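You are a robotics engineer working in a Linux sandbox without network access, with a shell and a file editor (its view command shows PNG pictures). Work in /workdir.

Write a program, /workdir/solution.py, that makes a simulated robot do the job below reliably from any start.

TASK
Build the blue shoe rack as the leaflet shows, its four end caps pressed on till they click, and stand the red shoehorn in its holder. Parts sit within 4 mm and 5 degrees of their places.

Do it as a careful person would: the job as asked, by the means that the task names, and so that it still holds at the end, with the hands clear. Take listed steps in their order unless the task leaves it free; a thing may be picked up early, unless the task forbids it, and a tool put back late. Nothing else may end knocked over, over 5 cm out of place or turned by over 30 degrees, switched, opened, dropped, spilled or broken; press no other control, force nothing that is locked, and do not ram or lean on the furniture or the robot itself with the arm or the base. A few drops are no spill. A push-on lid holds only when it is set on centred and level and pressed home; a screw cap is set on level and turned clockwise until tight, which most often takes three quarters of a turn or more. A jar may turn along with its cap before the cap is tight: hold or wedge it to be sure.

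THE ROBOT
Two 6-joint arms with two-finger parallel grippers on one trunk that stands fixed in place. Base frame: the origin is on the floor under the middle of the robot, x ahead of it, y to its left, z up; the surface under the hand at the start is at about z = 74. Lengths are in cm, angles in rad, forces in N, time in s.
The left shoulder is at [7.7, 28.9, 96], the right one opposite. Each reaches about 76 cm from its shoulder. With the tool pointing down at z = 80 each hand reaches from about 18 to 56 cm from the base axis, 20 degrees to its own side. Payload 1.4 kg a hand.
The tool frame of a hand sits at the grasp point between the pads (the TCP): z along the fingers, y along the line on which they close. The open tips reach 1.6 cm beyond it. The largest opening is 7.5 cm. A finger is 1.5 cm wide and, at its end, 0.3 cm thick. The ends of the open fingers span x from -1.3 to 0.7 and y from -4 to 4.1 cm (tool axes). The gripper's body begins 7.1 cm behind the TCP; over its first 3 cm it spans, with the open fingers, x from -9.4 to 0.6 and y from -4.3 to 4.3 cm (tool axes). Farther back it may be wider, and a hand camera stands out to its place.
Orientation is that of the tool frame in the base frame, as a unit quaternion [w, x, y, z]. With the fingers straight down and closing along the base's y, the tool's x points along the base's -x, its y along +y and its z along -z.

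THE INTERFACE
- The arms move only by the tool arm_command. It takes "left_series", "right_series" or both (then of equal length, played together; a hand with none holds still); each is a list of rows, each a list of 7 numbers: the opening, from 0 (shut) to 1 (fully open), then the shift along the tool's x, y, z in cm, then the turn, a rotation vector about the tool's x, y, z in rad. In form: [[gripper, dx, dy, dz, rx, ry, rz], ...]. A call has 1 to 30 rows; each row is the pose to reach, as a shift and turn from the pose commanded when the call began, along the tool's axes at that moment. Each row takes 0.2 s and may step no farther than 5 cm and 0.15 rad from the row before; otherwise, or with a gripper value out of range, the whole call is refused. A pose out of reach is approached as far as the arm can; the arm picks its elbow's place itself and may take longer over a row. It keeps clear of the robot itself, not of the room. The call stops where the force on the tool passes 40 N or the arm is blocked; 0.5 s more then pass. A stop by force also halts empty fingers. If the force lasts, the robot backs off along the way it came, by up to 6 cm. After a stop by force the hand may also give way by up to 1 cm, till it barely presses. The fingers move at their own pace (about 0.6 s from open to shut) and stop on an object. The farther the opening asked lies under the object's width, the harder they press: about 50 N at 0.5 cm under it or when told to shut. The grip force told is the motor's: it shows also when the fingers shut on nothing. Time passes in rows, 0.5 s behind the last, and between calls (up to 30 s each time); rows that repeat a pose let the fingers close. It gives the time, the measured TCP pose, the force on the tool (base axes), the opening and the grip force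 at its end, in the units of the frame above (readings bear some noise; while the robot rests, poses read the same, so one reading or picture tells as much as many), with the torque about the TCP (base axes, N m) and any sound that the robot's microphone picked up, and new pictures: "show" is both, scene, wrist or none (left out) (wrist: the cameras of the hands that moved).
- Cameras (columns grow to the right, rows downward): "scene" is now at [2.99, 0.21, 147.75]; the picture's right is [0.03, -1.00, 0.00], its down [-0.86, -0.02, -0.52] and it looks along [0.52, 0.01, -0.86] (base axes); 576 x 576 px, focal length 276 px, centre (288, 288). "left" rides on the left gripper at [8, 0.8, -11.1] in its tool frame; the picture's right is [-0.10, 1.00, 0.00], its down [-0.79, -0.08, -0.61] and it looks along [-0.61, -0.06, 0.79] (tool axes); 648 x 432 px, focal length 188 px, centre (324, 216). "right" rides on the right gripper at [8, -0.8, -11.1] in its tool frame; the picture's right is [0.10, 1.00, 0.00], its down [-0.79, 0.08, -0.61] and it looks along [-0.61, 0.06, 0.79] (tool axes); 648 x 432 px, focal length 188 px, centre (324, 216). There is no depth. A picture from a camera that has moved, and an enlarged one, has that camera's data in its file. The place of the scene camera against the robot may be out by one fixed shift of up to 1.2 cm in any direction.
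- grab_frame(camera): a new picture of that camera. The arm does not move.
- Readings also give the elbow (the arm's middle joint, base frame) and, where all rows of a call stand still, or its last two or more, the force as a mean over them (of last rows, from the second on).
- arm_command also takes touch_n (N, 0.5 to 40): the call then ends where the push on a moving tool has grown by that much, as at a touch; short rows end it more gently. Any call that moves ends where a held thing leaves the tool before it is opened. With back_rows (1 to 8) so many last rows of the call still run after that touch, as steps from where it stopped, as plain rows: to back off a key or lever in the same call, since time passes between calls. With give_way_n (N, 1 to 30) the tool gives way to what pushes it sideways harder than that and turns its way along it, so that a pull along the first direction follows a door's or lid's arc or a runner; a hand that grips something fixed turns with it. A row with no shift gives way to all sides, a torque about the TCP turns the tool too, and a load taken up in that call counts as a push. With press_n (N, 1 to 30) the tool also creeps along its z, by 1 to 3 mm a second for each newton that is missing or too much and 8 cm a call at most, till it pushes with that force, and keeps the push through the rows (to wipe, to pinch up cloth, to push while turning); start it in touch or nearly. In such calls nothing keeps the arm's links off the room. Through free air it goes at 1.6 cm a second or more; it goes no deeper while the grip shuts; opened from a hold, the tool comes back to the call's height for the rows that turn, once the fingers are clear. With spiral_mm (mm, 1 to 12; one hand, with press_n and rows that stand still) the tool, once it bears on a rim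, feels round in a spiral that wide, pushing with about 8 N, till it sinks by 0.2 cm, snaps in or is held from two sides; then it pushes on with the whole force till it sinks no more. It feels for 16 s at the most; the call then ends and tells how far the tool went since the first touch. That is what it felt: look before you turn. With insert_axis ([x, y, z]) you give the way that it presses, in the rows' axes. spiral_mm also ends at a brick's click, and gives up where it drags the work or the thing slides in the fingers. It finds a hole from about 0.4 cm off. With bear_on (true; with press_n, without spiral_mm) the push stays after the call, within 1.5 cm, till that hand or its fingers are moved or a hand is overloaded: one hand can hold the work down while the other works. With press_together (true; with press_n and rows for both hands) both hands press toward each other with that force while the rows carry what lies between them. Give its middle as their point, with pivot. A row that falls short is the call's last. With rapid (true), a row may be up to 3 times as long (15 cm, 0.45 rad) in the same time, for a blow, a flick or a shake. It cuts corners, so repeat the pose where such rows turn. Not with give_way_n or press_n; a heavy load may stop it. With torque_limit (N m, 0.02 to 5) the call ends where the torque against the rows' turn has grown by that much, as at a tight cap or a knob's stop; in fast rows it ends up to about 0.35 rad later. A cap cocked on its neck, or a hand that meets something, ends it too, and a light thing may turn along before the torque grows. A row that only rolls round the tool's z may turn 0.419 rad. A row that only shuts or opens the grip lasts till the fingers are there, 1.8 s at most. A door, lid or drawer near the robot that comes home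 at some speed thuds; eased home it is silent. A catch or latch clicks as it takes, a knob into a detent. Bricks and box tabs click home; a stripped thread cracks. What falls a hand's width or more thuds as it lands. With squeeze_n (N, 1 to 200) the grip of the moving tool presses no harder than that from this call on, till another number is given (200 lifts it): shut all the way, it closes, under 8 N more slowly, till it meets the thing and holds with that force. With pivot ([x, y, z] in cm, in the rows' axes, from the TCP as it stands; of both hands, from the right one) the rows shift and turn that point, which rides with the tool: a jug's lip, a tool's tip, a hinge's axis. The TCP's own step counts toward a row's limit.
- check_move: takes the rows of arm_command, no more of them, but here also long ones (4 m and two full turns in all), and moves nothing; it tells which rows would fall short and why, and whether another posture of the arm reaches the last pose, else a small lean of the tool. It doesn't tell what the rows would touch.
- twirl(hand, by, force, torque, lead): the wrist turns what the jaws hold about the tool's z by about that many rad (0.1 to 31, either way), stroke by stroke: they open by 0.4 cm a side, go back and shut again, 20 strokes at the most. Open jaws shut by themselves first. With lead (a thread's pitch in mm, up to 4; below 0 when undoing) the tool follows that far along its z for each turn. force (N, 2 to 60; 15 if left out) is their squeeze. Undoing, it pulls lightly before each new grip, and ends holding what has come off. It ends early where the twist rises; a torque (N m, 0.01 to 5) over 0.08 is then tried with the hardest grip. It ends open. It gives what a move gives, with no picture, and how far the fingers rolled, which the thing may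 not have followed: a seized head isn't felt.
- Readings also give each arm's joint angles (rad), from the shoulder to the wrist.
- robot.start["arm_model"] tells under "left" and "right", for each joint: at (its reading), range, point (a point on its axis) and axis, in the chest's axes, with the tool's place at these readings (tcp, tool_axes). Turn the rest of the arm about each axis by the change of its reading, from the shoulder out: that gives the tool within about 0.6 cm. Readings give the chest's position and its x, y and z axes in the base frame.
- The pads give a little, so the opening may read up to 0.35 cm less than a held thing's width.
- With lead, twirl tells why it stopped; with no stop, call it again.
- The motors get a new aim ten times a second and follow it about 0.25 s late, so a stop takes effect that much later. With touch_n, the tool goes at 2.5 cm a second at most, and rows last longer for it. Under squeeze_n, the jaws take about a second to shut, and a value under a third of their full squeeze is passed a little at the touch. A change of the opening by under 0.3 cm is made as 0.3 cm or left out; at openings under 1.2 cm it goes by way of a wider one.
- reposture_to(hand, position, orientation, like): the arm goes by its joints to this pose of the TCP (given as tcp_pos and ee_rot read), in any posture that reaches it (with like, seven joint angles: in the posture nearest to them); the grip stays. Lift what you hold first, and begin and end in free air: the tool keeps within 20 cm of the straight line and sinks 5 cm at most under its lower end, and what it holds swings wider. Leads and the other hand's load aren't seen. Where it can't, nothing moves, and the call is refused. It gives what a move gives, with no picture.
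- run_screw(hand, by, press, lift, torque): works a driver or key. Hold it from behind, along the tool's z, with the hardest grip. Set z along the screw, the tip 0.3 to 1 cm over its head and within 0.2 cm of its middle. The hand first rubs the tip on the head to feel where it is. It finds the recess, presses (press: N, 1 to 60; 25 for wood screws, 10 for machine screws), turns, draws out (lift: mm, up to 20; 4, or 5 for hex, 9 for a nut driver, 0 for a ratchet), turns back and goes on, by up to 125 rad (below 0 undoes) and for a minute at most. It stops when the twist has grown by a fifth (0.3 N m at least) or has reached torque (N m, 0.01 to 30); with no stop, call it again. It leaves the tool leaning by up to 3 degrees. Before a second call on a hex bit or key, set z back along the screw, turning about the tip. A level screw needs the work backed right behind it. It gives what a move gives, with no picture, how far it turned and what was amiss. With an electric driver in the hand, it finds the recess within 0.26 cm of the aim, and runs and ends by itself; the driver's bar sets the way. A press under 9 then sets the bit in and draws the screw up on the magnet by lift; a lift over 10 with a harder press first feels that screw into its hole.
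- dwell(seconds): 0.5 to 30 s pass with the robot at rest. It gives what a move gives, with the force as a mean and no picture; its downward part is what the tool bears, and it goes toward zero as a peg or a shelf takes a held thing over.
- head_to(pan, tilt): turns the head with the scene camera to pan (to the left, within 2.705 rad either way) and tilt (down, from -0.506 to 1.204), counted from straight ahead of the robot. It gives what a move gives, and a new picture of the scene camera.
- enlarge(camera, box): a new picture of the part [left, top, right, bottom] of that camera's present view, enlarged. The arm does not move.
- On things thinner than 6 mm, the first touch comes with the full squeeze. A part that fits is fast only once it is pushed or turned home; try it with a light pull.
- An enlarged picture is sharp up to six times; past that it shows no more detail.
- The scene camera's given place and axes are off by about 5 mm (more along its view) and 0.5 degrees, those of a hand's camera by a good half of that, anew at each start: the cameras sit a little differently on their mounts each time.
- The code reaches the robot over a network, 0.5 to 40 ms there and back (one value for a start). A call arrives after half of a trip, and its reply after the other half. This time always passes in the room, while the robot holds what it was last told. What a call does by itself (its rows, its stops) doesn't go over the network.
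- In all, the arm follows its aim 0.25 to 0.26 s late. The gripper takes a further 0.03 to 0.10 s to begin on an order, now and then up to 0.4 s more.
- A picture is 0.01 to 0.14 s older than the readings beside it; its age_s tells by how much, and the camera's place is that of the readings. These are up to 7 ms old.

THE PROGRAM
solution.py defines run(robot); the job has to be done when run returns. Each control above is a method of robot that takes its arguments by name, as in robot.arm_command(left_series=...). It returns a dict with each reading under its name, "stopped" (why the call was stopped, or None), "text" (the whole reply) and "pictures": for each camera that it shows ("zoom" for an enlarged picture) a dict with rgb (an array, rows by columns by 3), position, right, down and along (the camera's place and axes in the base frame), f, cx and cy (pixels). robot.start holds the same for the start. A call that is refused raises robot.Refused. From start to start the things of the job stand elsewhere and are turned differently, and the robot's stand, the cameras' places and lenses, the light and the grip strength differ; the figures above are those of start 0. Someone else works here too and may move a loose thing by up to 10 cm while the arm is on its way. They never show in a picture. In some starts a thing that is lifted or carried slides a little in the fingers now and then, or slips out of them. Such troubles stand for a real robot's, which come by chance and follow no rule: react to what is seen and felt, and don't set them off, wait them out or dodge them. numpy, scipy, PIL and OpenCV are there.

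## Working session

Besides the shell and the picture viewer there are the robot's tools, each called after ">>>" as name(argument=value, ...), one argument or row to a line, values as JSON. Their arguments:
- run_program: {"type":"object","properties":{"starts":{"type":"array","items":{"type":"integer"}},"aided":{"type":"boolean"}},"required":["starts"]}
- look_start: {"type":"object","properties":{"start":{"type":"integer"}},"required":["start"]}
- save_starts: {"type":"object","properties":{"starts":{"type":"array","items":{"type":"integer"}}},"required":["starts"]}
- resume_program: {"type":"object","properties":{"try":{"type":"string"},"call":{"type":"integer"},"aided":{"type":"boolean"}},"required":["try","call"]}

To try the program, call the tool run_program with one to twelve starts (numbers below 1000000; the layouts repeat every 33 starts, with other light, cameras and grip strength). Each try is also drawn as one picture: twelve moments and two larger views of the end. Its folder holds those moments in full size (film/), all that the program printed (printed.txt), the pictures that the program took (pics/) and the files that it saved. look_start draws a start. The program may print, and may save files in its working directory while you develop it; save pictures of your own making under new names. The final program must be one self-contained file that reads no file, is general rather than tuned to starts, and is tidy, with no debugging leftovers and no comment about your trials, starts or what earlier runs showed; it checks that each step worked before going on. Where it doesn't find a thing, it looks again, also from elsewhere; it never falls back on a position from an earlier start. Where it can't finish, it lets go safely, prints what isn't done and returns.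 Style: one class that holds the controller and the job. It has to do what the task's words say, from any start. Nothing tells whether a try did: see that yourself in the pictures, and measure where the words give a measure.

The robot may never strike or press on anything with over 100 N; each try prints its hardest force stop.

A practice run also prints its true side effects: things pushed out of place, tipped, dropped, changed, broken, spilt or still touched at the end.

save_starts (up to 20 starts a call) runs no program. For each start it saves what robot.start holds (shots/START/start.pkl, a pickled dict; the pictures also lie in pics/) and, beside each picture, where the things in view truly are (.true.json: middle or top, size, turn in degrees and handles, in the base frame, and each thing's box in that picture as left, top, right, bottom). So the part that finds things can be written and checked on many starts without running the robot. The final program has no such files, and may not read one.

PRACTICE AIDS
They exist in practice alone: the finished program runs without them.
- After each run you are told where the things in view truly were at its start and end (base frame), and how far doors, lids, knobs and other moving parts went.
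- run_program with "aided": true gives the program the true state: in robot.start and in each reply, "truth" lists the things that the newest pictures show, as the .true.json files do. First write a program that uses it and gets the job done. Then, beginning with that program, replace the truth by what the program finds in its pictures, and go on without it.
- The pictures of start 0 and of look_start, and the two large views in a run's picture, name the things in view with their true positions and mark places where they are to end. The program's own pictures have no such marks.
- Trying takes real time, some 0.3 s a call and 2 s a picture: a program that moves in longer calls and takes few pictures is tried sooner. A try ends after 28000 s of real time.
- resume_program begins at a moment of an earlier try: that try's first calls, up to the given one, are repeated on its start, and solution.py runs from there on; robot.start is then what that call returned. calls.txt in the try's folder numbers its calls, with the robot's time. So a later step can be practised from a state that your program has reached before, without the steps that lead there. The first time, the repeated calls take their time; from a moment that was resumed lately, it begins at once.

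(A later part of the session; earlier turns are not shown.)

```bash
cd /workdir; sed -n 820,1220p solution.py
```

```text
    def level(self, height):
        return np.dstack([self.GRID, np.full(self.GRID.shape[:2], TABLE + height)])

    def laid_out(self, image, height):
        """The image's values at a height over the table, and where they are free to be seen."""
        pixels, depth = self.view.project(self.level(height))
        free = self.view.shows(pixels) & (depth > 2) & (View.sample(self.covered, pixels) == 0)
        screened = hidden(self.view.camera.world()[:3, 3], self.level(height).reshape(-1, 3), [], self.view.balls * [1, 1, 1, 0.8])
        return View.sample(image, pixels), free & ~screened.reshape(free.shape)

    def stencil(self, shape, T):
        """Weights that favour the shape's colour on its footprint and the lack of it a little way off."""
        half = int((size(apply(T, shape.hull)[:, :2]).max() + 3) / self.CELL)
        inside = np.zeros((2 * half + 1,) * 2, np.uint8)
        for block in shape.blocks:
            cells = apply(T, corners(*block))[:, 1::-1] / self.CELL + half
            cv2.fillConvexPoly(inside, cv2.convexHull(np.rint(16 * cells).astype(np.int32)), 1, shift=4)
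        away = ndimage.distance_transform_edt(1 - inside) * self.CELL
        around = (away > 1.2) & (away < 2.4)
        return (inside / inside.sum() - around / around.sum()).astype(np.float32)

    def likeness(self, colour, height):
        """How much each cell looks like a thing of a colour. A grey rod has a light streak beside a dark one."""
        tint, free = self.laid_out(self.view.colour(colour), height)
        if colour == "grey":
            streaks = ndimage.white_tophat(tint, 4), ndimage.black_tophat(tint, 5)
            tint = np.minimum(*(ndimage.maximum_filter(streak, 3) for streak in streaks)) / 0.3
        return np.where(free, np.clip(1.5 * tint - 0.3, 0, 1), 0.15).astype(np.float32)

    def places(self, shape, count, room):
        """The likeliest level poses on the table for a shape to lie in, clear of the blocks of a room."""
        rest, yaws = shape.resting(shape.rolls[0]), [0.0] if shape is CAP else degrees(0, 177, 3)
        tint = self.likeness(shape.colour, apply(rest, shape.middle)[2])
        scores = np.stack([cv2.filter2D(tint, -1, self.stencil(shape, turned(2, yaw) @ rest)) for yaw in yaws])
        berth, least = (2.0, 0.1) if shape.colour == "grey" else (0.5, 0.17)
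        best = scores.max(0) * (room.distance(self.level(1)) > berth)
        for _ in range(count):
            cell = np.unravel_index(best.argmax(), best.shape)
            if best[cell] > least:
                place = flat(*self.GRID[cell], TABLE, yaws[scores[:, cell[0], cell[1]].argmax()])
                reach = np.maximum(np.ptp(apply(rest, shape.hull), axis=0)[:2] / 2.5, 1.8)
                best[size((self.GRID - self.GRID[cell]) @ place[:2, :2] / reach) < 1] = 0
                yield place

    def wall(self, start):
        """The dark line in which the table meets a wall to the right of y = start, as a pose on that line."""
        light, free = self.laid_out(self.view.colour("grey"), 0)
        xs, ys = self.GRID[:, 0, 0] - 45, self.GRID[0, :, 1]
        dip = np.minimum(np.roll(light, 6, 1), np.roll(light, -6, 1)) - ndimage.uniform_filter(light, 3)
        dip = ndimage.minimum_filter(free, 13) * np.tanh(dip.clip(0) / 0.3)
        lines = [(y, yaw) for y in ys[ys < start] for yaw in degrees(-15, 15, 0.5)]
        cells = np.rint((np.array([y + xs * np.tan(yaw) for y, yaw in lines]) - ys[0]) / self.CELL).astype(int)
        scores = dip[np.arange(len(xs)), cells.clip(0, len(ys) - 1)].mean(1)
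        y, yaw = lines[scores.argmax()]
        return flat(45, y, TABLE, yaw)

    def leaflet(self):
        """The near edge of the largest white sheet, as a pose in its middle."""
        light, free = self.laid_out(self.view.colour("grey"), 0)
        ahead = np.abs(self.GRID[..., 1]) < 40
        excess = light - np.median(light[free & ahead & (self.GRID[..., 0] > 45)])
        white = ahead & (excess > 0.55 * np.percentile(excess[free & ahead], 97))
        patches = ndimage.label(ndimage.binary_closing(ndimage.binary_opening(white, np.ones((2, 5))), np.ones((5, 13))))[0]
        sheet = patches == np.bincount(patches[patches > 0], minlength=1).argmax()
        columns = np.flatnonzero(sheet.any(0))
        xs, ys = self.GRID[sheet.argmax(0)[columns], columns].T
        slope = np.median((xs[20:] - xs[:-20]) / (ys[20:] - ys[:-20]))
        x = np.percentile(xs - slope * ys, 30)
        first, last = ys[np.abs(xs - slope * ys - x) < 3][[0, -1]]
        return flat(x + slope * (first + last) / 2, (first + last) / 2, TABLE, -np.arctan(slope))


# ---------------------------------------------------------------- grips and paths

def grip(place, heading, tilt, depth, lean=0.0):
    """The tool's pose in the frame of a part whose place lies depth in front of the tool's centre point."""
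    return pose(place) @ turned(1, lean) @ tool((0, 0, 0), heading, tilt) @ pose((0, 0, -depth))


def shallow(radius, tilt):
    """The depth of a grip on a lying rod that keeps the finger tips just off the table."""
    return 1.65 - (radius - 0.2 - 0.55 * abs(np.cos(tilt))) / abs(np.sin(tilt))


def rail_grips():
    firm = [(grip((0, 0, z), 0, tilt, 0.6), abs(z) / 3) for z in (-3, 0, 3) for tilt in degrees(50, 130, 10)]
    lying = [(grip((0, 0, z), 0, tilt, shallow(RAIL_RADIUS, tilt)), 6 + abs(z) / 2)
             for z in (-6, -3, 0, 3, 6) for tilt in degrees(50, 130, 20)]
    return firm + lying


def post_grips():
    firm = [(grip((0, 0, z), 0, np.radians(tilt), 0.3), 4 * (z > SHOULDER))
            for z, tilt in ((17.1, 15), (17.1, 30), (13.6, 28), (13.2, 36), (12.4, 44), (11.5, 51), (11, 58))]
    lying = [(grip((0, 0, z), 0, tilt, shallow(0.78, tilt)), 6 + abs(z - 11) / 2)
             for z in (7, 11, 13.5) for tilt in np.radians([-58, -45, 56, 63, 70, 90, 110, 130])]
    return firm + lying


def frame_grips():
    """Across an upright frame, across one that lies on another face, and by a tooth of one that lies far off."""
    upright = [(grip((0, y, 1.42), heading, tilt, 0.8 + 1.7 * abs(lean), lean), (y / 6) ** 2 + (6 + 8 * abs(lean)) * (lean != 0))
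               for y in (-7.8, -4, 0, 4, 7.8) for heading in ACROSS for tilt in degrees(-20, 50, 10)
               for lean in np.radians([-25, -15, 0, 15, 25])]
    tipped = [(grip((0, y, FRAME_TOP / 2), heading, tilt, 1.55, lean - roll), 12 + (y / 4) ** 2 + 20 * abs(lean))
              for y in (-7.8, -4, 0, 4, 7.8) for heading in ACROSS for tilt in degrees(-15, 45, 15)
              for roll in FRAME.rolls[1:] for lean in degrees(-20, 20, 20)]
    teeth_swapped = moved(np.eye(4), FRAME.middle, np.r_[0, 0, 0, np.pi * unit((-1, 0, 1))])
    tooth = [(T @ grip((x, y, z), heading, np.radians(tilt), 1.65), cost + abs(y) / 4) for y in (-4, 0, 4)
             for x, z, heading, tilt in ((-0.6, 2.05, 0, 45), (-0.55, 2.1, 0, 55), (-0.5, 2.1, 0, 65),
                                         (-1.7, 2.1, np.pi, 45), (-1.6, 2.43, np.pi, 55), (-1.53, 2.68, np.pi, 62))
             for T, cost in ((np.eye(4), 10), (teeth_swapped, 20))]
    return upright + tipped + tooth


class Kind:
    """A kind of part and how it is handled.

    width    what the fingers close on; they come with the given opening
    depth    how far it is lowered from the mouth of its seat
    grips    tool poses in its frame, each with a cost
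    turns    the poses in which it looks the same
    joints   the points at which it meets the rack
    play     how exactly it has to be lined up
    shove    how far the arm may push on against it at the mouth
    caught   how deep it has to be in to be let go
    match    the share of its edges that has to be found while it is held
    release  its pose, from its seat, when the fingers open by spare
    """

    def __init__(self, name, shape, width, opening, depth, grips, turns=np.eye(4)[None], joints=((0, 0, 0),),
                 play=0.12, shove=0.5, caught=0.7, match=0.35, spare=1.0, release=np.eye(4)):
        self.name, self.shape, self.width, self.opening, self.depth = name, shape, width, opening, depth
        self.grips, self.costs = (np.array(column) for column in zip(*grips))
        self.turns, self.joints, self.rise, self.slack = turns, joints, depth + 2, width + spare
        self.play, self.shove, self.caught, self.match, self.release = play, shove, caught, match, release


ACROSS, LYING, SPINS = (-np.pi / 2, np.pi / 2), turned(1, np.pi / 2), turned(2, degrees(0, 345, 15))
BASES = Kind("foot", FOOT, 2.59, 4.6, 4.5,
             [(grip((x, y, 2.0), heading, tilt, 0.5), abs(y) / 8) for x in (-SPAN, SPAN) for y in (-7.8, 0, 7.8)
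              for heading in ACROSS for tilt in degrees(0, 40, 20)])
RAILS = Kind("rail", RAIL, 1.3, 2.7, NOTCH_DEPTH, rail_grips(), np.concatenate([SPINS, turned(0, np.pi) @ SPINS]),
             joints=[(0, 0, -RAIL_HALF), (0, 0, RAIL_HALF)])
POSTS = Kind("post", POST, 1.5, 3.3, FOOT_TOP - FLOOR, post_grips(), SPINS, play=0.07, shove=0.27, caught=1.1)
FRAMES = Kind("side frame", FRAME, 2.59, 3.85, POST_LENGTH - SHOULDER, frame_grips(),
              joints=[(0, -PITCH, 0), (0, PITCH, 0)], caught=1.4, match=0.72)
CAPS = Kind("end cap", CAP, 2.0, 3.8, POST_LENGTH - SHOULDER - FRAME_TOP,
            [(grip((0, 0, 1.15), 0, tilt, 0.95), 0) for tilt in np.radians([0, 10, 20, 30, 38, 44, 50])]
            + [(grip((0, 0, 1.5), heading, tilt, 1.35), 5) for tilt in np.radians([51, 54.5]) for heading in degrees(-5, 5, 5)]
            + [(grip((0, 0, 1.05), 0, tilt, 1.1), 4) for tilt in degrees(58, 340, 12)], SPINS)
HORNS = Kind("shoehorn", HORN, 0.7, 2.8, FOOT_TOP - FLOOR - 1.4,
             [(grip((0.25, 0, 13.9), heading, tilt, 0.9), 0) for heading in ACROSS for tilt in degrees(-30, 40, 10)],
             play=0.09, shove=0.27, spare=0.65, release=pose((0.02, 0, 1.4)) @ turned(1, 0.055))


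class Seat:
    """The place T, in the foot's frame, of a part of a kind. It rests on parts of the kind bearer, or on the foot."""

    def __init__(self, kind, T, bearer=None):
        self.kind, self.T, self.bearer, self.part = kind, T, bearer, None


def leaflet_steps():
    shelf = FLOOR + SHOULDER
    lower, upper = (top - NOTCH_DEPTH + RAIL_RADIUS for top in (FOOT_TOP, shelf + FRAME_TOP))
    return {"lower rails": [Seat(RAILS, pose((0, y, lower)) @ LYING) for y in NOTCHES],
            "posts": [Seat(POSTS, pose((x, y, FLOOR))) for x, y in HOLES],
            "side frames": [Seat(FRAMES, flat(x, 0, shelf, np.pi * (x < 0)), POSTS) for x in (-SPAN, SPAN)],
            "end caps": [Seat(CAPS, pose((x, y, shelf + FRAME_TOP)), POSTS) for x, y in HOLES],
            "upper rails": [Seat(RAILS, pose((0, y, upper)) @ LYING, FRAMES) for y in NOTCHES],
            "shoehorn": [Seat(HORNS, pose((*SLOT, FLOOR)))]}


BACK_OFF = pose((0, 0, -5.0))


class Room:
    """What an arm has to keep clear of: the table, the blocks of some bodies, and some balls.

    least holds the smallest allowed margin of the joints, gap at the fingers and gap round the arm.
    Grips near the shunned tool poses cost more. An exact room leaves the bodies' notches open.
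    """
    FAR = 8.0
    AMPLE, ROOMY, TIGHT = np.array([(0.35, 0.6, 3.0), (0.05, 0.08, 0.5), (0.0, -0.55, -0.2)])
    rng = np.random.default_rng(0)

    def __init__(self, bodies, balls=(), least=ROOMY, shunned=(), exact=False):
        self.least, self.shunned = least, shunned
        self.blocks = [(body.world() @ pose(block.mean(0)), (block[1] - block[0]) / 2) for body in bodies
                       for block in (body.shape.boxes if exact and len(body.shape.boxes) else body.shape.blocks)]
        self.blocks += [(pose(ball[:3]), np.full(3, 0.9 * ball[3])) for ball in balls]

    def distance(self, points):
        """How far points are from the nearest block, up to FAR, or below zero how deep they are in it."""
        cloud = points.reshape(-1, 3).T.astype(np.float32, order="C")
        best = np.full(cloud.shape[1], self.FAR ** 2, np.float32)
        low, high = cloud.min(1, initial=1e3) - self.FAR, cloud.max(1, initial=-1e3) + self.FAR
        for T, half in self.blocks:
            extent = np.abs(T[:3, :3]) @ half
            if (T[:3, 3] + extent > low).all() and (T[:3, 3] - extent < high).all():
                back = inv(T).astype(np.float32)
                outside = np.abs(back[:3, :3] @ cloud + back[:3, 3:]) - half.astype(np.float32)[:, None]
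                best = np.minimum(best, np.square(np.maximum(outside, 0)).sum(0) + np.minimum(outside.max(0), 0))
        return (np.sqrt(best.clip(0)) + best.clip(max=0)).reshape(points.shape[:-1])

    def gap_to(self, centres, radii):
        """The least gap between each set of balls and the table or a block."""
        return (np.minimum(self.distance(centres), centres[..., 2] - TABLE) - radii).min(-1)

    def bears(self, shape, T):
        """Whether a shape at the pose T has something under both its halves, and lies in no block."""
        gaps = self.gap_to(apply(T, shape.balls[:, None, :3]), shape.balls[:, None, 3])
        return gaps.min() > -0.55 and max(gaps[:len(gaps) // 2 + 1].min(), gaps[len(gaps) // 2:].min()) < 0.6

    def let_down(self, shape, T):
        """The pose in which a shape comes to lie on the table or the blocks, straight over or under the pose T."""
        points, radii, lifts = apply(T, shape.balls[:, :3]), shape.balls[:, 3], np.arange(-5, 5, 0.1)[:, None]
        blocked = self.gap_to((points + lifts[..., None] * UP)[..., None, :], radii[:, None]) < -0.05
        heights, middle = np.where(blocked, lifts + 0.1, -5).max(0), points.mean(0)
        along, slopes = unit((points[-1] - points[0]) * [1, 1, 0]), degrees(-20, 20, 0.5)
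        rises = (heights - np.outer(slopes, (points - middle) @ along)).max(1)
        k = np.argmin(rises + 0.1 * np.abs(slopes))
        return moved(T, middle, np.r_[rises[k] * UP, slopes[k] * np.cross(along, UP)])

    def arm_gap(self, arm, q):
        """The least gap round the arm without its fingers, or between its camera and its shoulder."""
        centres, radii = arm.body_balls(q)
        return np.minimum(self.gap_to(centres, radii), size(centres[:, 0] - arm.base - (2, 0, 0)) - 7.5)

    def clearance(self, arm, q, hand):
        """The least gap round the arm, with the balls hand in its tool's frame, for each set of joint angles."""
        return np.minimum(self.arm_gap(arm, q) - 0.5, self.gap_to(apply(arm.forward(q), hand[:, :3]), hand[:, 3]))

    def strain(self, arm, tools, opening):
        """A cost for each tool pose that grows near the joints' limits and near things, and is infinite at them."""
        costs = np.full(tools.shape[:-2], np.inf)
        near = (tools[..., 2, 2] < -0.3) & (arm.inverse(tools)[1] > -0.25)
        margin = arm.inverse(arm.read_pose(tools[near]))[1]
        near[near] = margin > self.least[0]
        fingers = arm.finger_balls(opening)
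        slack = np.stack([margin[margin > self.least[0]], self.gap_to(apply(tools[near], fingers[:, :3]), fingers[:, 3]),
                          self.arm_gap(arm, arm.inverse(tools[near])[0])], -1)
        lack = np.maximum(self.AMPLE - slack, 0) / (self.AMPLE - self.ROOMY)
        costs[near] = np.where((slack > self.least).all(1), (3 * lack ** 2 + 5 * (lack > 1)).sum(1), np.inf)
        return costs

    def station(self, arm, kind, tools, opening):
        """The cost of taking or leaving a part with each tool pose: open fingers back off, shut ones rise."""
        costs = self.strain(arm, tools, opening)
        for legs, width in ((tools @ BACK_OFF, opening), (raised(tools, kind.rise), kind.width), (tools, kind.width),
                            (tools @ pose(BACK_OFF[:3, 3] / 2), opening), (raised(tools, kind.rise / 2), kind.width)):
            alive = np.isfinite(costs)
            costs[alive] = np.maximum(costs[alive], self.strain(arm, legs[alive], width))
        for T in self.shunned:
            costs += 5 * (np.linalg.norm((tools - T) * [1.6, 1.6, 1.6, 0.4], axis=(-2, -1)) < 1)
        return costs + 3 * (1 + tools[..., 2, 2]) + 6 * tools[..., 2, 1] ** 2

    def stances(self, arm, kind, T, opening, wanted=slice(None)):
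        """For each wanted grip on a part at T, the least cost over the part's turns and the tool's pose for it."""
        tools = T @ kind.turns[:, None] @ kind.grips
        costs = np.full(tools.shape[:2], np.inf)
        costs[:, wanted] = self.station(arm, kind, tools[:, wanted], opening)
        return costs.min(0), tools[costs.argmin(0), np.arange(len(kind.grips))]

    def way_out(self, arm, q, hand):
        """Joint angles that lead upward from q in small steps, each as clear of things and of the joints' limits as may be."""
        way, pointing = [q], arm.forward(q)[:3, 2]
        for _ in range(8):
            trials = way[-1] + 3 * unit(self.rng.normal(size=(120, 6))) / arm.STRIDE
            tools = arm.forward(trials)
            merits = 0.6 * tools[:, 2, 3] + 20 * tools[:, :3, 2] @ pointing + 10 * arm.inverse(tools)[1].clip(max=0.2)
            way.append(trials[np.argmax(merits + self.clearance(arm, trials, hand))])
        return way[1:]

    def path(self, arm, start, goal, hand, berth):
        """Joint angles between which straight moves lead from start to goal, giving everything a berth, or None.

        The shortest route through some random nodes is checked, and the nodes of each blocked route get a toll.
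        """
        ends = np.array([start, goal])
        gaps = self.clearance(arm, ends, hand)

        def free(q):
            needed = (gaps - 0.2 + 0.12 * size((q[:, None] - ends) * arm.STRIDE)).min(1)
            return self.clearance(arm, q, hand) > np.minimum(needed, berth)

        def open_between(a, b):
            if (a, b) not in known:
                count = int(size((nodes[b] - nodes[a]) * arm.STRIDE) / 1.5) + 5
                known[a, b] = known[b, a] = free(np.linspace(nodes[a], nodes[b], count)).all()
            return known[a, b]

        nodes, known = np.vstack([ends, arm.PARK]), {}
        tools, ways = arm.forward(ends)[:, None], np.array([3.0, 7, 12, 18, 25])
        trials = np.reshape([raised(tools, ways), tools @ raised(np.eye(4), -ways)], (-1, 4, 4))
        for spread in (5, 9, 14, 20, 25):
            along = arm.forward(start + self.rng.uniform(-0.3, 1.3, (40, 1)).clip(0, 1) * (goal - start))
            along = along @ step(self.rng.normal(0, spread / 60, (40, 6)) * [0, 0, 0, 1, 1, 1])
            along = shifted(along, spread * self.rng.uniform((-1.5, -1, 0), (0.5, 1, 2), (40, 3)))
            q, margin = arm.inverse(np.concatenate([trials, along]))
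            nodes, trials = np.vstack([nodes, q[(margin > 0.15) & free(q)]]), trials[:0]
            lengths = size((nodes[:, None] - nodes) * arm.STRIDE) + 8
            for _ in range(80):
                blocked = np.zeros_like(lengths)
                for pair, passable in known.items():
                    blocked[pair] = not passable
                graph = csr_matrix((lengths + 2 * blocked.sum(0)) * (1 - blocked))
                route = route_to(1, csgraph.dijkstra(graph, indices=0, return_predecessors=True)[1])
                if route[0] != 0:
                    break
                if all(open_between(*pair) for pair in chain(route)):
                    return list(nodes[route])
            nodes = np.vstack([nodes, *(self.way_out(arm, end, hand) for end in ends)])
        return None


def route_to(node, predecessors):
    route = [node]
    while predecessors[route[0]] >= 0:
        route.insert(0, predecessors[route[0]])
    return route


# ---------------------------------------------------------------- the job

TRIES = 10
Plan = namedtuple("Plan", "cost arm part grip goal")
Guess = namedtuple("Guess", "T spread views odds share evidence", defaults=(1, 0, -np.inf))


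class Setback(Exception):
    """A step went wrong, and may be tried again after a new look at the table."""


def camera_pose(picture):
    axes = np.stack([picture[name] for name in ("right", "down", "along")], 1)
    return pose(picture["position"], Rotation.from_matrix(axes).as_matrix())


def obstacle(T, low, high):
    return Body(T, Shape("grey", [(low, high)], solids=[corners(low, high)]))


def cheapest(options):
    return min(options, key=lambda option: option.cost)


def likeliest(guesses):
    return max(guesses, key=lambda guess: guess.evidence)


class ShoeRack:
    """Controls the robot and does the job."""
    NUDGED = np.array([0.25, 0.25, 0, 0, 0, 0.015])
    LEANING = (0.08, 0.08, 0.03, 0.02, 0.07, 0.03)
    ROUGH = (1.0, 1.0, 0, 0, 0, 0.06)
    TOSSED = (0.8, 0.8, 0.4, 0.05, 0.05, 0.05)
    PERCHED = (0.3, 0.3, 0.15, 0.01, 0.01, 0.015)
    BENT = (0.15, 0.15, 0.15, 0.012, 0.012, 0.012)
    SLID = np.array([0.15, 0.015, 0.15, 0.003, 0.06, 0.003])
    PRESS = 33
    LOOKOUTS = np.array([(55.0, -28), (50, -55), (68, -35), (35, -35), (58, -5), (50, 15), (68, 5), (55, 35), (32, 20)])
    WORK, WORK_RANGE = np.array([38.0, -6.0, -0.87]), np.array([4.0, 6.0, 0.35])

    def __init__(self, robot):
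        self.robot, self.belief, self.reply = robot, Belief(), robot.start
        self.left, self.right = self.arms = [Arm(side, robot.start["arm_model"][side]) for side in ("left", "right")]
        self.head, self.lenses = self.belief.add(Body(np.eye(4)), (0.7, 0.7, 0.9, 0.009, 0.009, 0.009)), {}
        for arm in self.arms:
            self.belief.add(arm, Arm.SPREAD)
            self.belief.add(arm.camera, (0.25, 0.25, 0.25, 0.005, 0.005, 0.005))
            arm.take_readings(robot.start, self.belief)
            arm.aim = arm.read
            arm.camera.T = inv(arm.read) @ camera_pose(robot.start["pictures"][arm.side])
            self.lenses[arm] = View(robot.start["pictures"][arm.side], arm.camera)
        self.scenery = [obstacle(np.eye(4), (-20, -48, 0), (16.5, 48, 90))]
        self.steps, self.clicked, self.eyes = leaflet_steps(), False, [None]
        self.seats = list(itertools.chain(*self.steps.values()))
        self.things, self.lost, self.trail, self.shunned, self.failures = [], {}, [], [], 0
        self.foot, self.tray, self.stand = self.holders = self.add(FOOT, BASES), self.add(TRAY), self.add(STAND)
        for y in TRAY_SLOTS:
            self.add(RAIL, RAILS, pose((0, y, 2.0)) @ LYING, self.tray, (0.02, 0.03, 0.05, 0.002, 0.002, 0))
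        self.add(HORN, HORNS, flat(STAND_SLOTS[0], 0, STAND_FLOOR, -QUARTER), self.stand, self.LEANING)
        for x in STAND_SLOTS[1:]:
            self.add(POST, POSTS, pose((x, 0, STAND_FLOOR)), self.stand, (0.04, 0.04, 0.02, 0.004, 0.004, 0))
        for body in [*self.holders, *(self.add(seat.kind.shape, seat.kind) for seat in self.seats if seat.bearer is POSTS)]:
            self.lose(body)

    def add(self, shape, kind=None, T=np.eye(4), parent=None, spread=(0,) * 6):
        self.things.append(self.belief.add(Body(T, shape, parent, kind), spread))
        return self.things[-1]

    def lose(self, body, homes=()):
        """Marks a body to be looked for, first at some homes (parent, pose). A holder still counts as being in the way."""
        self.lost[body] = list(homes)
        if body in self.things and body not in self.holders:
            self.things.remove(body)

    def regain(self, body):
```

```bash
cd /workdir; sed -n 1220,1620p solution.py
```

```text
    def regain(self, body):
        del self.lost[body]
        if body not in self.things:
            self.things.append(body)

    def loose(self, *kinds):
        return [thing for thing in self.things if thing.kind in kinds and thing not in self.seated(*kinds)]

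    def seated(self, *kinds):
        return [seat.part for seat in self.seats if seat.part and seat.kind in kinds]

    def free_arms(self):
        return [arm for arm in self.arms if not arm.held]

    @staticmethod
    def need(condition, otherwise):
        if not condition:
            raise Setback(otherwise)

    # ------------------------------------------------------------ moving

    def command(self, arm, reads):
        """Sends the tool through poses, given as its readings should show them, and tells whether it got through."""
        rows = np.c_[np.full(len(reads), arm.opening / arm.WIDEST), gap(arm.aim, np.array(reads))]
        self.reply = reply = self.robot.arm_command(**{arm.side + "_series": rows.tolist()})
        arm.take_readings(reply, self.belief)
        stopped = reply["stopped"] or "out of reach" in reply["text"] and size(gap(arm.read, reads[-1])[:3]) > 2
        arm.aim = arm.read if stopped else reads[-1]
        self.clicked |= bool(re.search("heard.*(snap|click)", reply["text"]))
        if arm.held and (arm.width < arm.held.kind.width - 0.45 or "left the tool" in str(reply["stopped"])):
            part, arm.held = arm.held, None
            part.put(part.world())
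            self.lose(part, self.trail)
            self.set_fingers(arm, part.kind.opening)
            raise Setback("the %s slipped out of the fingers" % part.kind.name)
        return not stopped

    def follow(self, arm, poses, trust=1.0):
        """Sends the tool through true poses. Later moves make up for a share, trust, of what it ends up trailing by."""
        reads, stations = [arm.aim], arm.read_pose(np.array([*poses, poses[-1], poses[-1]]))
        self.need(size(gap(stations[-1], poses[-1])[:3]) < 12 and arm.inverse(poses[-1])[1] > -0.3, "a pose is out of reach")
        for read in stations:
            reads += between(reads[-1], read, 4.0, 0.12)
        arrived = all(self.command(arm, reads[k:k + 24]) for k in range(1, len(reads), 24))
        arm.allow_for_trailing(trust)
        return arrived

    def move(self, arm, T, pace=1.5, trust=1.0):
        """Moves the tool straight to a pose, by pace cm a row at most, and so slowly that the soft wrist keeps up."""
        start = arm.true_pose(arm.aim)
        rows = np.abs(arm.inverse(T)[0] - arm.inverse(start)[0])[2:].max() / 0.022
        return self.follow(arm, between(start, T, min(pace, (size(gap(start, T)[:3]) + 0.1) / (rows + 0.1)), 0.06), trust)

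    def settle(self, arm, T, within, points=((0, 0, 0),), side=UP):
        """Brings the tool to a pose exactly, so that some points of its frame miss their places by less than within.

        Friction makes each joint trail its command, by about the same amount each time it arrives from the same side.
        So the tool comes with every joint from the side away from which it is to go on.
        """
        q, above = arm.inverse(np.array([T, shifted(T, 1.3 * side)]))[0]
        extra = np.sign(above - q + 0.003) * np.maximum(arm.PLAY - np.abs(above - q), 0)
        dip = ((apply(T, points) - apply(arm.forward(q + extra), points)) @ side).max()
        above = above + (above - q) * max(dip, 0) / 1.3
        back = above + extra - q
        way = arm.forward([above, *(q + share * back for share in (1, 1, 0.7, 0.45, 0.25, 0.1, 0))])
        near = size(gap(arm.T, T)[:3]) < 3 or self.move(arm, shifted(T, side))
        for _ in range(5):
            self.need(near and self.follow(arm, way, 0), "the %s hand met something" % arm.side)
            miss = size((apply(arm.T, points) - apply(T, points)) @ (np.eye(3) - 0.7 * np.outer(side, side))).max()
            arm.allow_for_trailing(np.interp(miss, (0.12, 0.35), (0.4, 0.9)))
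            if miss < within:
                break

    def travel(self, arm, q):
        """Takes the arm round all obstacles to the joint angles q, with the other arm parked."""
        other = self.arms[arm is self.left]
        if size((other.joints() - other.PARK) * other.STRIDE) > 6 and q is not arm.PARK:
            self.travel(other, other.PARK)
        room, joints = self.room(arm, [arm.held]), []
        routes = (room.path(arm, arm.joints(), q, arm.hand_balls(), berth) for berth in (2.2, 1.4, 0.8, 0.4, 0))
        route = next(filter(None, routes), None)
        self.need(route, "there is no free way for the %s arm" % arm.side)
        for a, b in chain(route):
            count = int(max(size((b - a) * arm.STRIDE) / 2.6, np.abs(b - a).sum() / 0.085)) + 3
            share = np.arange(1, count + 1) / count
            joints += [a + s * (b - a) for s in share - 0.06 * np.sin(2 * np.pi * share)]
        if not self.follow(arm, arm.forward(joints)):
            raise Setback("the %s arm was stopped on its way" % arm.side)

    def go(self, arm, T):
        self.travel(arm, arm.inverse(T)[0])

    def park(self):
        for arm in self.arms:
            if size((arm.joints() - arm.PARK) * arm.STRIDE) > 6:
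                self.travel(arm, arm.PARK)

    def set_fingers(self, arm, opening):
        arm.opening = opening
        self.command(arm, [arm.aim] * 5)

    def room(self, arm, without=(), imagined=(), tight=False):
        """What the arm has to keep clear of while the other one is parked. A step that keeps failing gets less margin."""
        other = self.arms[arm is self.left]
        balls = other.balls(other.PARK)
        bodies = [body for body in self.things if body not in without]
        least = Room.TIGHT if tight or self.failures > 2 else Room.ROOMY
        return Room(bodies + self.scenery + list(imagined), balls[balls[:, 3] > 1], least, self.shunned)

    # ------------------------------------------------------------ looking

    def screens(self, arm):
        """The bodies and the balls that may block the sight of an arm's camera, or else the head's."""
        balls = np.vstack([each.balls(each.joints()) for each in self.arms if each is not arm])
        return self.things + ([arm, *arm.fingers] if arm else []), balls

    def view(self, arm=None, around=None, border=0.0):
        """A picture from an arm's camera, or else the head's, enlarged round some points if they are given."""
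        name, lens = arm.side if arm else "scene", self.lenses[arm]
        if around is None:
            picture = self.robot.grab_frame(camera=name)["pictures"][name]
        else:
            pixels, depth = lens.project(np.reshape(around, (-1, 3)))
            half = ((np.ptp(pixels, axis=0) / 2 + border * lens.f / max(depth.min(), 3)) / lens.size).max()
            half = np.ceil(np.clip(half, 1 / 12, 1 / 2) * 72) / 72 * lens.size
            centre = np.clip((pixels.min(0) + pixels.max(0)) / 2, half, lens.size - half).round()
            picture = self.robot.enlarge(camera=name, box=np.r_[centre - half, centre + half].round().tolist())["pictures"]["zoom"]
        return View(picture, lens.camera, *self.screens(arm))

    def sees(self, arm, body):
        """Whether most of a body is in the sight of an arm's camera, or else the head's."""
        lens, (solids, balls) = self.lenses[arm], self.screens(arm)
        points = np.vstack([body.hull(), apply(body.world(), body.shape.balls[:, :3])])
        pixels, depth = lens.project(points)
        covered = hidden(lens.camera.world()[:3, 3], points, [each for each in solids if body not in each.lineage()], balls)
        return (lens.shows(pixels) & (depth > 2) & ~covered).mean() > 0.5

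    def closeups(self, body, border, eyes):
        return [self.view(arm, body.hull(), border) for arm in eyes if self.sees(arm, body)]

    def observe(self, views, targets, landmarks=()):
        """Fits the targets and landmarks to the views, and keeps the result if every target matches."""
        fit = Fit(self.belief, views, list(dict.fromkeys([*targets, *landmarks]))).solve(*targets)
        held = [arm.held for arm in self.arms]
        matched = all(fit.share(body) > (body.kind if body in held else body.shape).match for body in targets)
        fit.accept() if matched else fit.undo()
        return matched

    def family(self, body):
        """A body, and all that rides on it."""
        return [body] + [thing for thing in self.things if body in thing.lineage()[1:]]

    def weigh(self, body, guess, ground):
        """Fits a body near a guessed pose. Edges that are unduly hidden count against it, and so does a pose in which
        it would lie in the ground or float over it."""
        shape = body.shape
        body.put(guess.T)
        self.belief.doubt(body, guess.spread, afresh=True)
        fit = Fit(self.belief, guess.views, [body] + [each for each in self.family(body)[1:] if each.kind is not RAILS])
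        (fit if shape.colour == "grey" else fit.search()).refine()
        T, due = body.T, 0.4 * len(guess.views) * shape.weights(shape.outline(np.full(3, 99.0))).sum()
        fit.undo()
        if not ground.bears(shape, T):
            return guess._replace(share=0, evidence=-np.inf)
        return guess._replace(T=T, share=fit.share(weighted=True, least=due + 1), evidence=guess.odds * fit.evidence())

    def guesses(self, body, place, ray, views, ground):
        """The poses in which a body may lie that is seen along a ray at a place: there on the table, or nearer on other things."""
        shape = body.shape
        for roll, lift in itertools.product(shape.rolls, [0] if body in self.holders else np.arange(0, 4.5, 0.5)):
            for yaw in degrees(0, 360, 45 if shape is CAP and roll == QUARTER else 180)[1:]:
                T = shifted(place, lift * (ray / ray[2] - UP)) @ turned(2, yaw) @ shape.resting(roll)
                borne, odds = ground.let_down(shape, T), 1 - 0.08 * (roll != 0)
                if not lift:
                    yield Guess(T, self.ROUGH, views, odds)
                elif abs(apply(borne, shape.middle)[2] - apply(T, shape.middle)[2] - lift) < min(0.9, lift - 0.2):
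                    yield Guess(borne, self.TOSSED, views, 0.85 * odds)

    def shake(self, body, starts, ground):
        """The best of many fits near some guesses, as the faint outline of a steel rod lies beside strong glints and shadows."""
        shape, best = body.shape, starts[0]
        for k in range(200):
            if k < 100 or best.share > 0.6:
                start, scale = (starts[k % len(starts)], 1) if k < 100 else (best, Fit.rng.uniform(0.2, 1))
                T = moved(start.T, apply(start.T, shape.middle), scale * Fit.rng.normal(0, (0.7, 0.7, 0, 0, 0, 0.03)))
                T = ground.let_down(shape, T)
                spread = self.PERCHED if apply(T, shape.middle)[2] > TABLE + 1 else self.NUDGED
                best = likeliest([best, self.weigh(body, start._replace(T=T, spread=spread), ground)])
        return best._replace(share=(best.share - 0.1) * (best.evidence > 80))

    def candidates(self, body, view, eyes):
        """The best fit to close-ups at each place where a view hints at a body."""
        shape, others = body.shape, [thing for thing in self.things if thing not in self.family(body)]
        ground = Room(others, exact=True)
        for place in Chart(view, others + self.scenery).places(shape, 4, Room(self.scenery)):
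            body.put(ground.let_down(shape, place @ shape.resting(shape.rolls[0])))
            views = self.closeups(body, 5, eyes)
            for each in views:
                each.left_out = each.silhouette([thing for thing in others if thing.shape is shape], 0.1)
            guesses = list(self.guesses(body, place, view.camera.world()[:3, 3] - body.middle(), views, ground))
            if shape.colour == "grey":
                yield self.shake(body, guesses, ground)
            else:
                yield likeliest(self.weigh(body, guess, ground) for guess in guesses)

    def find(self, body, view, eyes):
        """Searches a view of the table for a body."""
        best = Guess(body.world(), self.ROUGH, [])
        for guess in self.candidates(body, view, eyes):
            if guess.share > body.shape.match:
                best = likeliest([best, guess])
            if guess.share > 0.76:
                break
        body.put(best.T)
        self.belief.doubt(body, best.spread, afresh=True)
        return self.observe(best.views, [body], [each for each in self.family(body) if each.kind is not RAILS])

    def find_at_home(self, part, eyes):
        for home in self.lost[part]:
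            part.parent, part.T = home
            self.belief.doubt(part, np.hypot(self.LEANING, (0, 0, 0.6, 0, 0, 0)), part.world(), afresh=True)
            if self.observe(self.closeups(part, 3, eyes), [part], [part.parent]):
                return True
        return False

    def scan(self, arm, bodies):
        """Looks for lost bodies with an arm's camera, or else the head's, the largest first."""
        view, eyes, missed = self.view(arm), list(dict.fromkeys([*self.eyes, arm])), []
        landmarks = [body for body in self.holders if arm and body not in self.lost and self.sees(arm, body)]
        if landmarks:
            self.observe([view], landmarks[:1], landmarks)
        for body in sorted(bodies, key=lambda body: -body.shape.radius):
            if self.find_at_home(body, eyes) or body.shape not in missed and self.find(body, view, eyes):
                self.regain(body)
            else:
                missed += [FRAME, CAP] if body is self.foot else [body.shape]

    def overlook(self, arm, point):
        """Takes an arm's camera to where it looks down on a point of the table."""
        heading = np.arctan2(*(point[:2] - arm.base[:2])[::-1])
        tools = np.array([tool((*(point[:2] - back * np.array([np.cos(yaw), np.sin(yaw)])), TABLE + 25), yaw, tilt)
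                          for yaw in heading + np.radians([0, -20, 20]) for back in (12, 6, 18, 26) for tilt in (0, 0.3)])
        costs = self.room(arm).strain(arm, tools, arm.opening)
        if np.isfinite(costs).any():
            self.go(arm, tools[costs.argmin()])

    def get_ready(self):
        """Turns the head to the table, raises the arms out of its view, and learns how the hands' cameras sit."""
        picture = self.robot.head_to(pan=0.0, tilt=0.95)["pictures"]["scene"]
        self.head.T, self.lenses[None] = camera_pose(picture), View(picture, self.head)
        for arm in self.arms:
            self.move(arm, raised(arm.T, max(0, TABLE + 27 - arm.T[2, 3])), 3)
        self.park()
        for arm in self.arms:
            self.observe([self.view(arm, np.vstack([finger.hull()[:4] for finger in arm.fingers]), 2)], arm.fingers)

    def surroundings(self):
        """The wall on the right, the leaflet, and the space of the things to the left of the rails."""
        view = self.view()
        chart = Chart(view, self.things)
        edge = chart.leaflet()
        sheet = self.belief.add(Body(edge @ turned(1, 0.56), LEAFLET))
        self.belief.doubt(sheet, (1.5, 2.5, 0, 0, 0.04, 0.06), edge)
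        fit = Fit(self.belief, [view], [sheet]).solve(sheet)
        leaflet = Body(sheet.T, LEAFLET)
        fit.undo()
        return [obstacle(chart.wall(self.stand.hull()[:, 1].min()), (-60, -30, 0), (60, 0.5, 100)),
                leaflet if fit.share() > LEAFLET.match else sheet,
                obstacle(flat(45, self.tray.hull()[:, 1].max() + 6, TABLE), (-30, 0, 0), (50, 40, 18))]

    def survey(self):
        """Finds the holders, what stands round them and the small parts, and learns how the arms' readings err."""
        self.scan(None, [body for body in self.holders if body in self.lost])
        self.need(self.lost.keys().isdisjoint(self.holders), "the foot, the rails or the posts are not to be seen")
        self.scenery[1:] = self.surroundings()
        self.scan(None, self.lost)
        for arm, holder in zip(self.arms, (self.tray, self.stand)):
            for target in (self.foot, holder):
                self.overlook(arm, target.middle())
                self.observe([self.view(arm)], [target], [self.foot, holder, *self.loose(FRAMES)])
        self.eyes = [None, *self.arms]
        if self.lost:
            self.review()

    def inspect(self):
        """Checks that the parts built in so far are still at their seats."""
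        seats = [seat for seat in self.seats if seat.part and seat.kind is not CAPS]
        rack = [self.foot] + [seat.part for seat in seats]
        self.jolt(1)
        views = [self.view(arm, np.vstack([body.hull() for body in rack]), 2) for arm in self.eyes if self.sees(arm, self.foot)]
        fit = Fit(self.belief, views, rack).solve(self.foot)
        fit.undo()
        for seat in seats:
            if fit.share(self.foot) > FOOT.match and fit.share(seat.part) < 0.55 * seat.part.shape.match:
                self.lose(seat.part, [(self.foot, seat.T)])
                seat.part = None

    def review(self):
        """Parks the arms, checks that all things are where they were, and searches for those that are not."""
        self.park()
        for body in [thing for thing in self.things if thing.parent is None and thing not in self.lost]:
            self.belief.doubt(body, self.NUDGED)
            if not self.observe(self.closeups(body, 4, [None]), [body]):
                self.belief.doubt(body, 2 * self.NUDGED)
                views = self.closeups(body, 4, self.eyes)
                if views and not self.observe(views, [body]):
                    self.lose(body)
        if self.foot not in self.lost:
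            self.inspect()
        for arm in (None, self.right, self.left):
            if self.lost:
                self.scan(arm, self.lost)
        for point in self.LOOKOUTS:
            arm = self.arms[int(point[1] < 0)]
            if self.lost and not arm.held:
                self.overlook(arm, point)
                self.scan(arm, self.lost)

    # ------------------------------------------------------------ planning

    def plans(self, part, goals, imagined=(), without=()):
        """For each goal pose, the cheapest way for one arm to take the part there with one grip."""
        kind, best = part.kind, [Plan(np.inf, None, part, None, goal) for goal in goals]
        for arm in self.free_arms():
            room = self.room(arm, [part, *without], imagined)
            costs, tools = room.stances(arm, kind, part.world(), kind.opening)
            costs = costs + kind.costs
            for k, goal in enumerate(goals if np.isfinite(costs).any() else ()):
                total = costs + room.stances(arm, kind, goal, kind.slack, costs < costs.min() + 8)[0]
                if total.min() < best[k].cost:
                    best[k] = Plan(total.min(), arm, part, inv(part.world()) @ tools[total.argmin()], goal)
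        return best

    def handiness(self, part, imagined=(), without=()):
        """The least cost at which an arm could take hold of the part."""
        kind, rooms = part.kind, {arm: self.room(arm, [part, *without], imagined) for arm in self.arms}
        return min((room.stances(arm, kind, part.world(), kind.opening)[0] + kind.costs).min() for arm, room in rooms.items())

    def free_spots(self, part, roll, count, imagined=()):
        """Poses in which the part, tipped by roll, could lie on the table with room round it, the handiest first."""
        yaws = [0.0] if part.kind is CAPS and not roll else degrees(0, 340, 20)
        x, y, yaw = (grid.ravel() for grid in np.meshgrid(np.arange(25, 62, 2.0), np.arange(-48, 40, 2.0), yaws))
        spots = flat(x, y, TABLE, yaw) @ part.shape.resting(roll)
        points = apply(spots, part.shape.balls[:, :3])
        room = Room([body for body in self.things if body is not part] + self.scenery + list(imagined))
        space = (room.distance(points) - part.shape.balls[:, 3]).min(1)
        ranks = np.hypot(x - 34, y + 28) / 10 + np.maximum(6 - space, 0)
        ranks[(space < 1.8) | (points[..., 0].min(1) < 24)] = np.inf
        chosen = []
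        while len(chosen) < count and np.isfinite(ranks.min()):
            k = ranks.argmin()
            chosen.append(spots[k])
            ranks[(np.hypot(x - x[k], y - y[k]) < 7) & (yaw == yaw[k])] = np.inf
        return np.reshape(chosen, (-1, 4, 4))

    def stopover(self, part, goals, imagined=(), righting=True):
        """The cheapest plan that lays the part down where it can go on to one of the goals, or at least is handier.

        Its cost includes that of going on. A part that has fallen over is let go so tipped that it falls back by one face,
        or else is laid where there is more room for that.
        """
        shape, roll = part.shape, part.shape.roll_in(part.world())
        fallen = np.sign(roll) * (0 in shape.rolls)
        tip = fallen * righting
        fall = inv(shape.resting(roll - tip)) @ shape.resting(roll - tip * QUARTER)
        spots = raised(self.free_spots(part, roll - tip, 150 if tip else 60, imagined), 0.45 * abs(tip))
        best, wanted = Plan(np.inf, None, part, None, None), np.inf if fallen else self.handiness(part) - 5
        for plan in sorted(self.plans(part, spots), key=lambda plan: plan.cost)[:60]:
            if plan.cost < best.cost:
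                ghost = Body(plan.goal @ fall, shape, kind=part.kind)
                onward = cheapest(self.plans(ghost, goals, imagined, [part])).cost
                if onward > 7 and wanted > 0:
                    handiness = self.handiness(ghost, imagined, [part])
                    onward = min(onward, 6 + handiness) if handiness < wanted else onward
                if plan.cost + onward < best.cost - 0.5:
                    best = plan._replace(cost=plan.cost + onward)
        return self.stopover(part, goals, imagined, False) if tip and not best.arm else best

    def next_move(self, parts, goal, bearable):
        """A plan that takes one of some parts to the goal or, if that costs more than is bearable, to a stopover."""
        plan = cheapest(self.plans(part, [goal])[0] for part in parts)
        if plan.cost > bearable and parts[0].parent not in (self.tray, self.stand):
            plan = cheapest([plan._replace(cost=1.5 * plan.cost)] + [self.stopover(part, [goal]) for part in parts])
        return plan

    def backwardness(self, part, goal):
        """The order in which parts are taken: at the goal, on other things, on the table, in their holder, under another."""
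        if part.parent not in (self.tray, self.stand):
            return int(self.miss(part, goal) > 3) + int(part.middle()[2] < TABLE + 2)
        strays = Room([other for other in self.loose(part.kind) if not other.parent])
        return 3 + int(strays.distance(apply(part.world(), part.shape.balls[:, :3])).min() < 1.2)

    # ------------------------------------------------------------ handling

    def spot(self, arm, part):
        """Fits a part that is to be picked up, and its holder, to the picture of the hand's camera.

        In the hand's shadow a part may show no colour, so one of the tries goes by edges alone.
        """
        root, view = part.lineage()[-1], self.view(arm)
        for coloured in (True, False, True):
```

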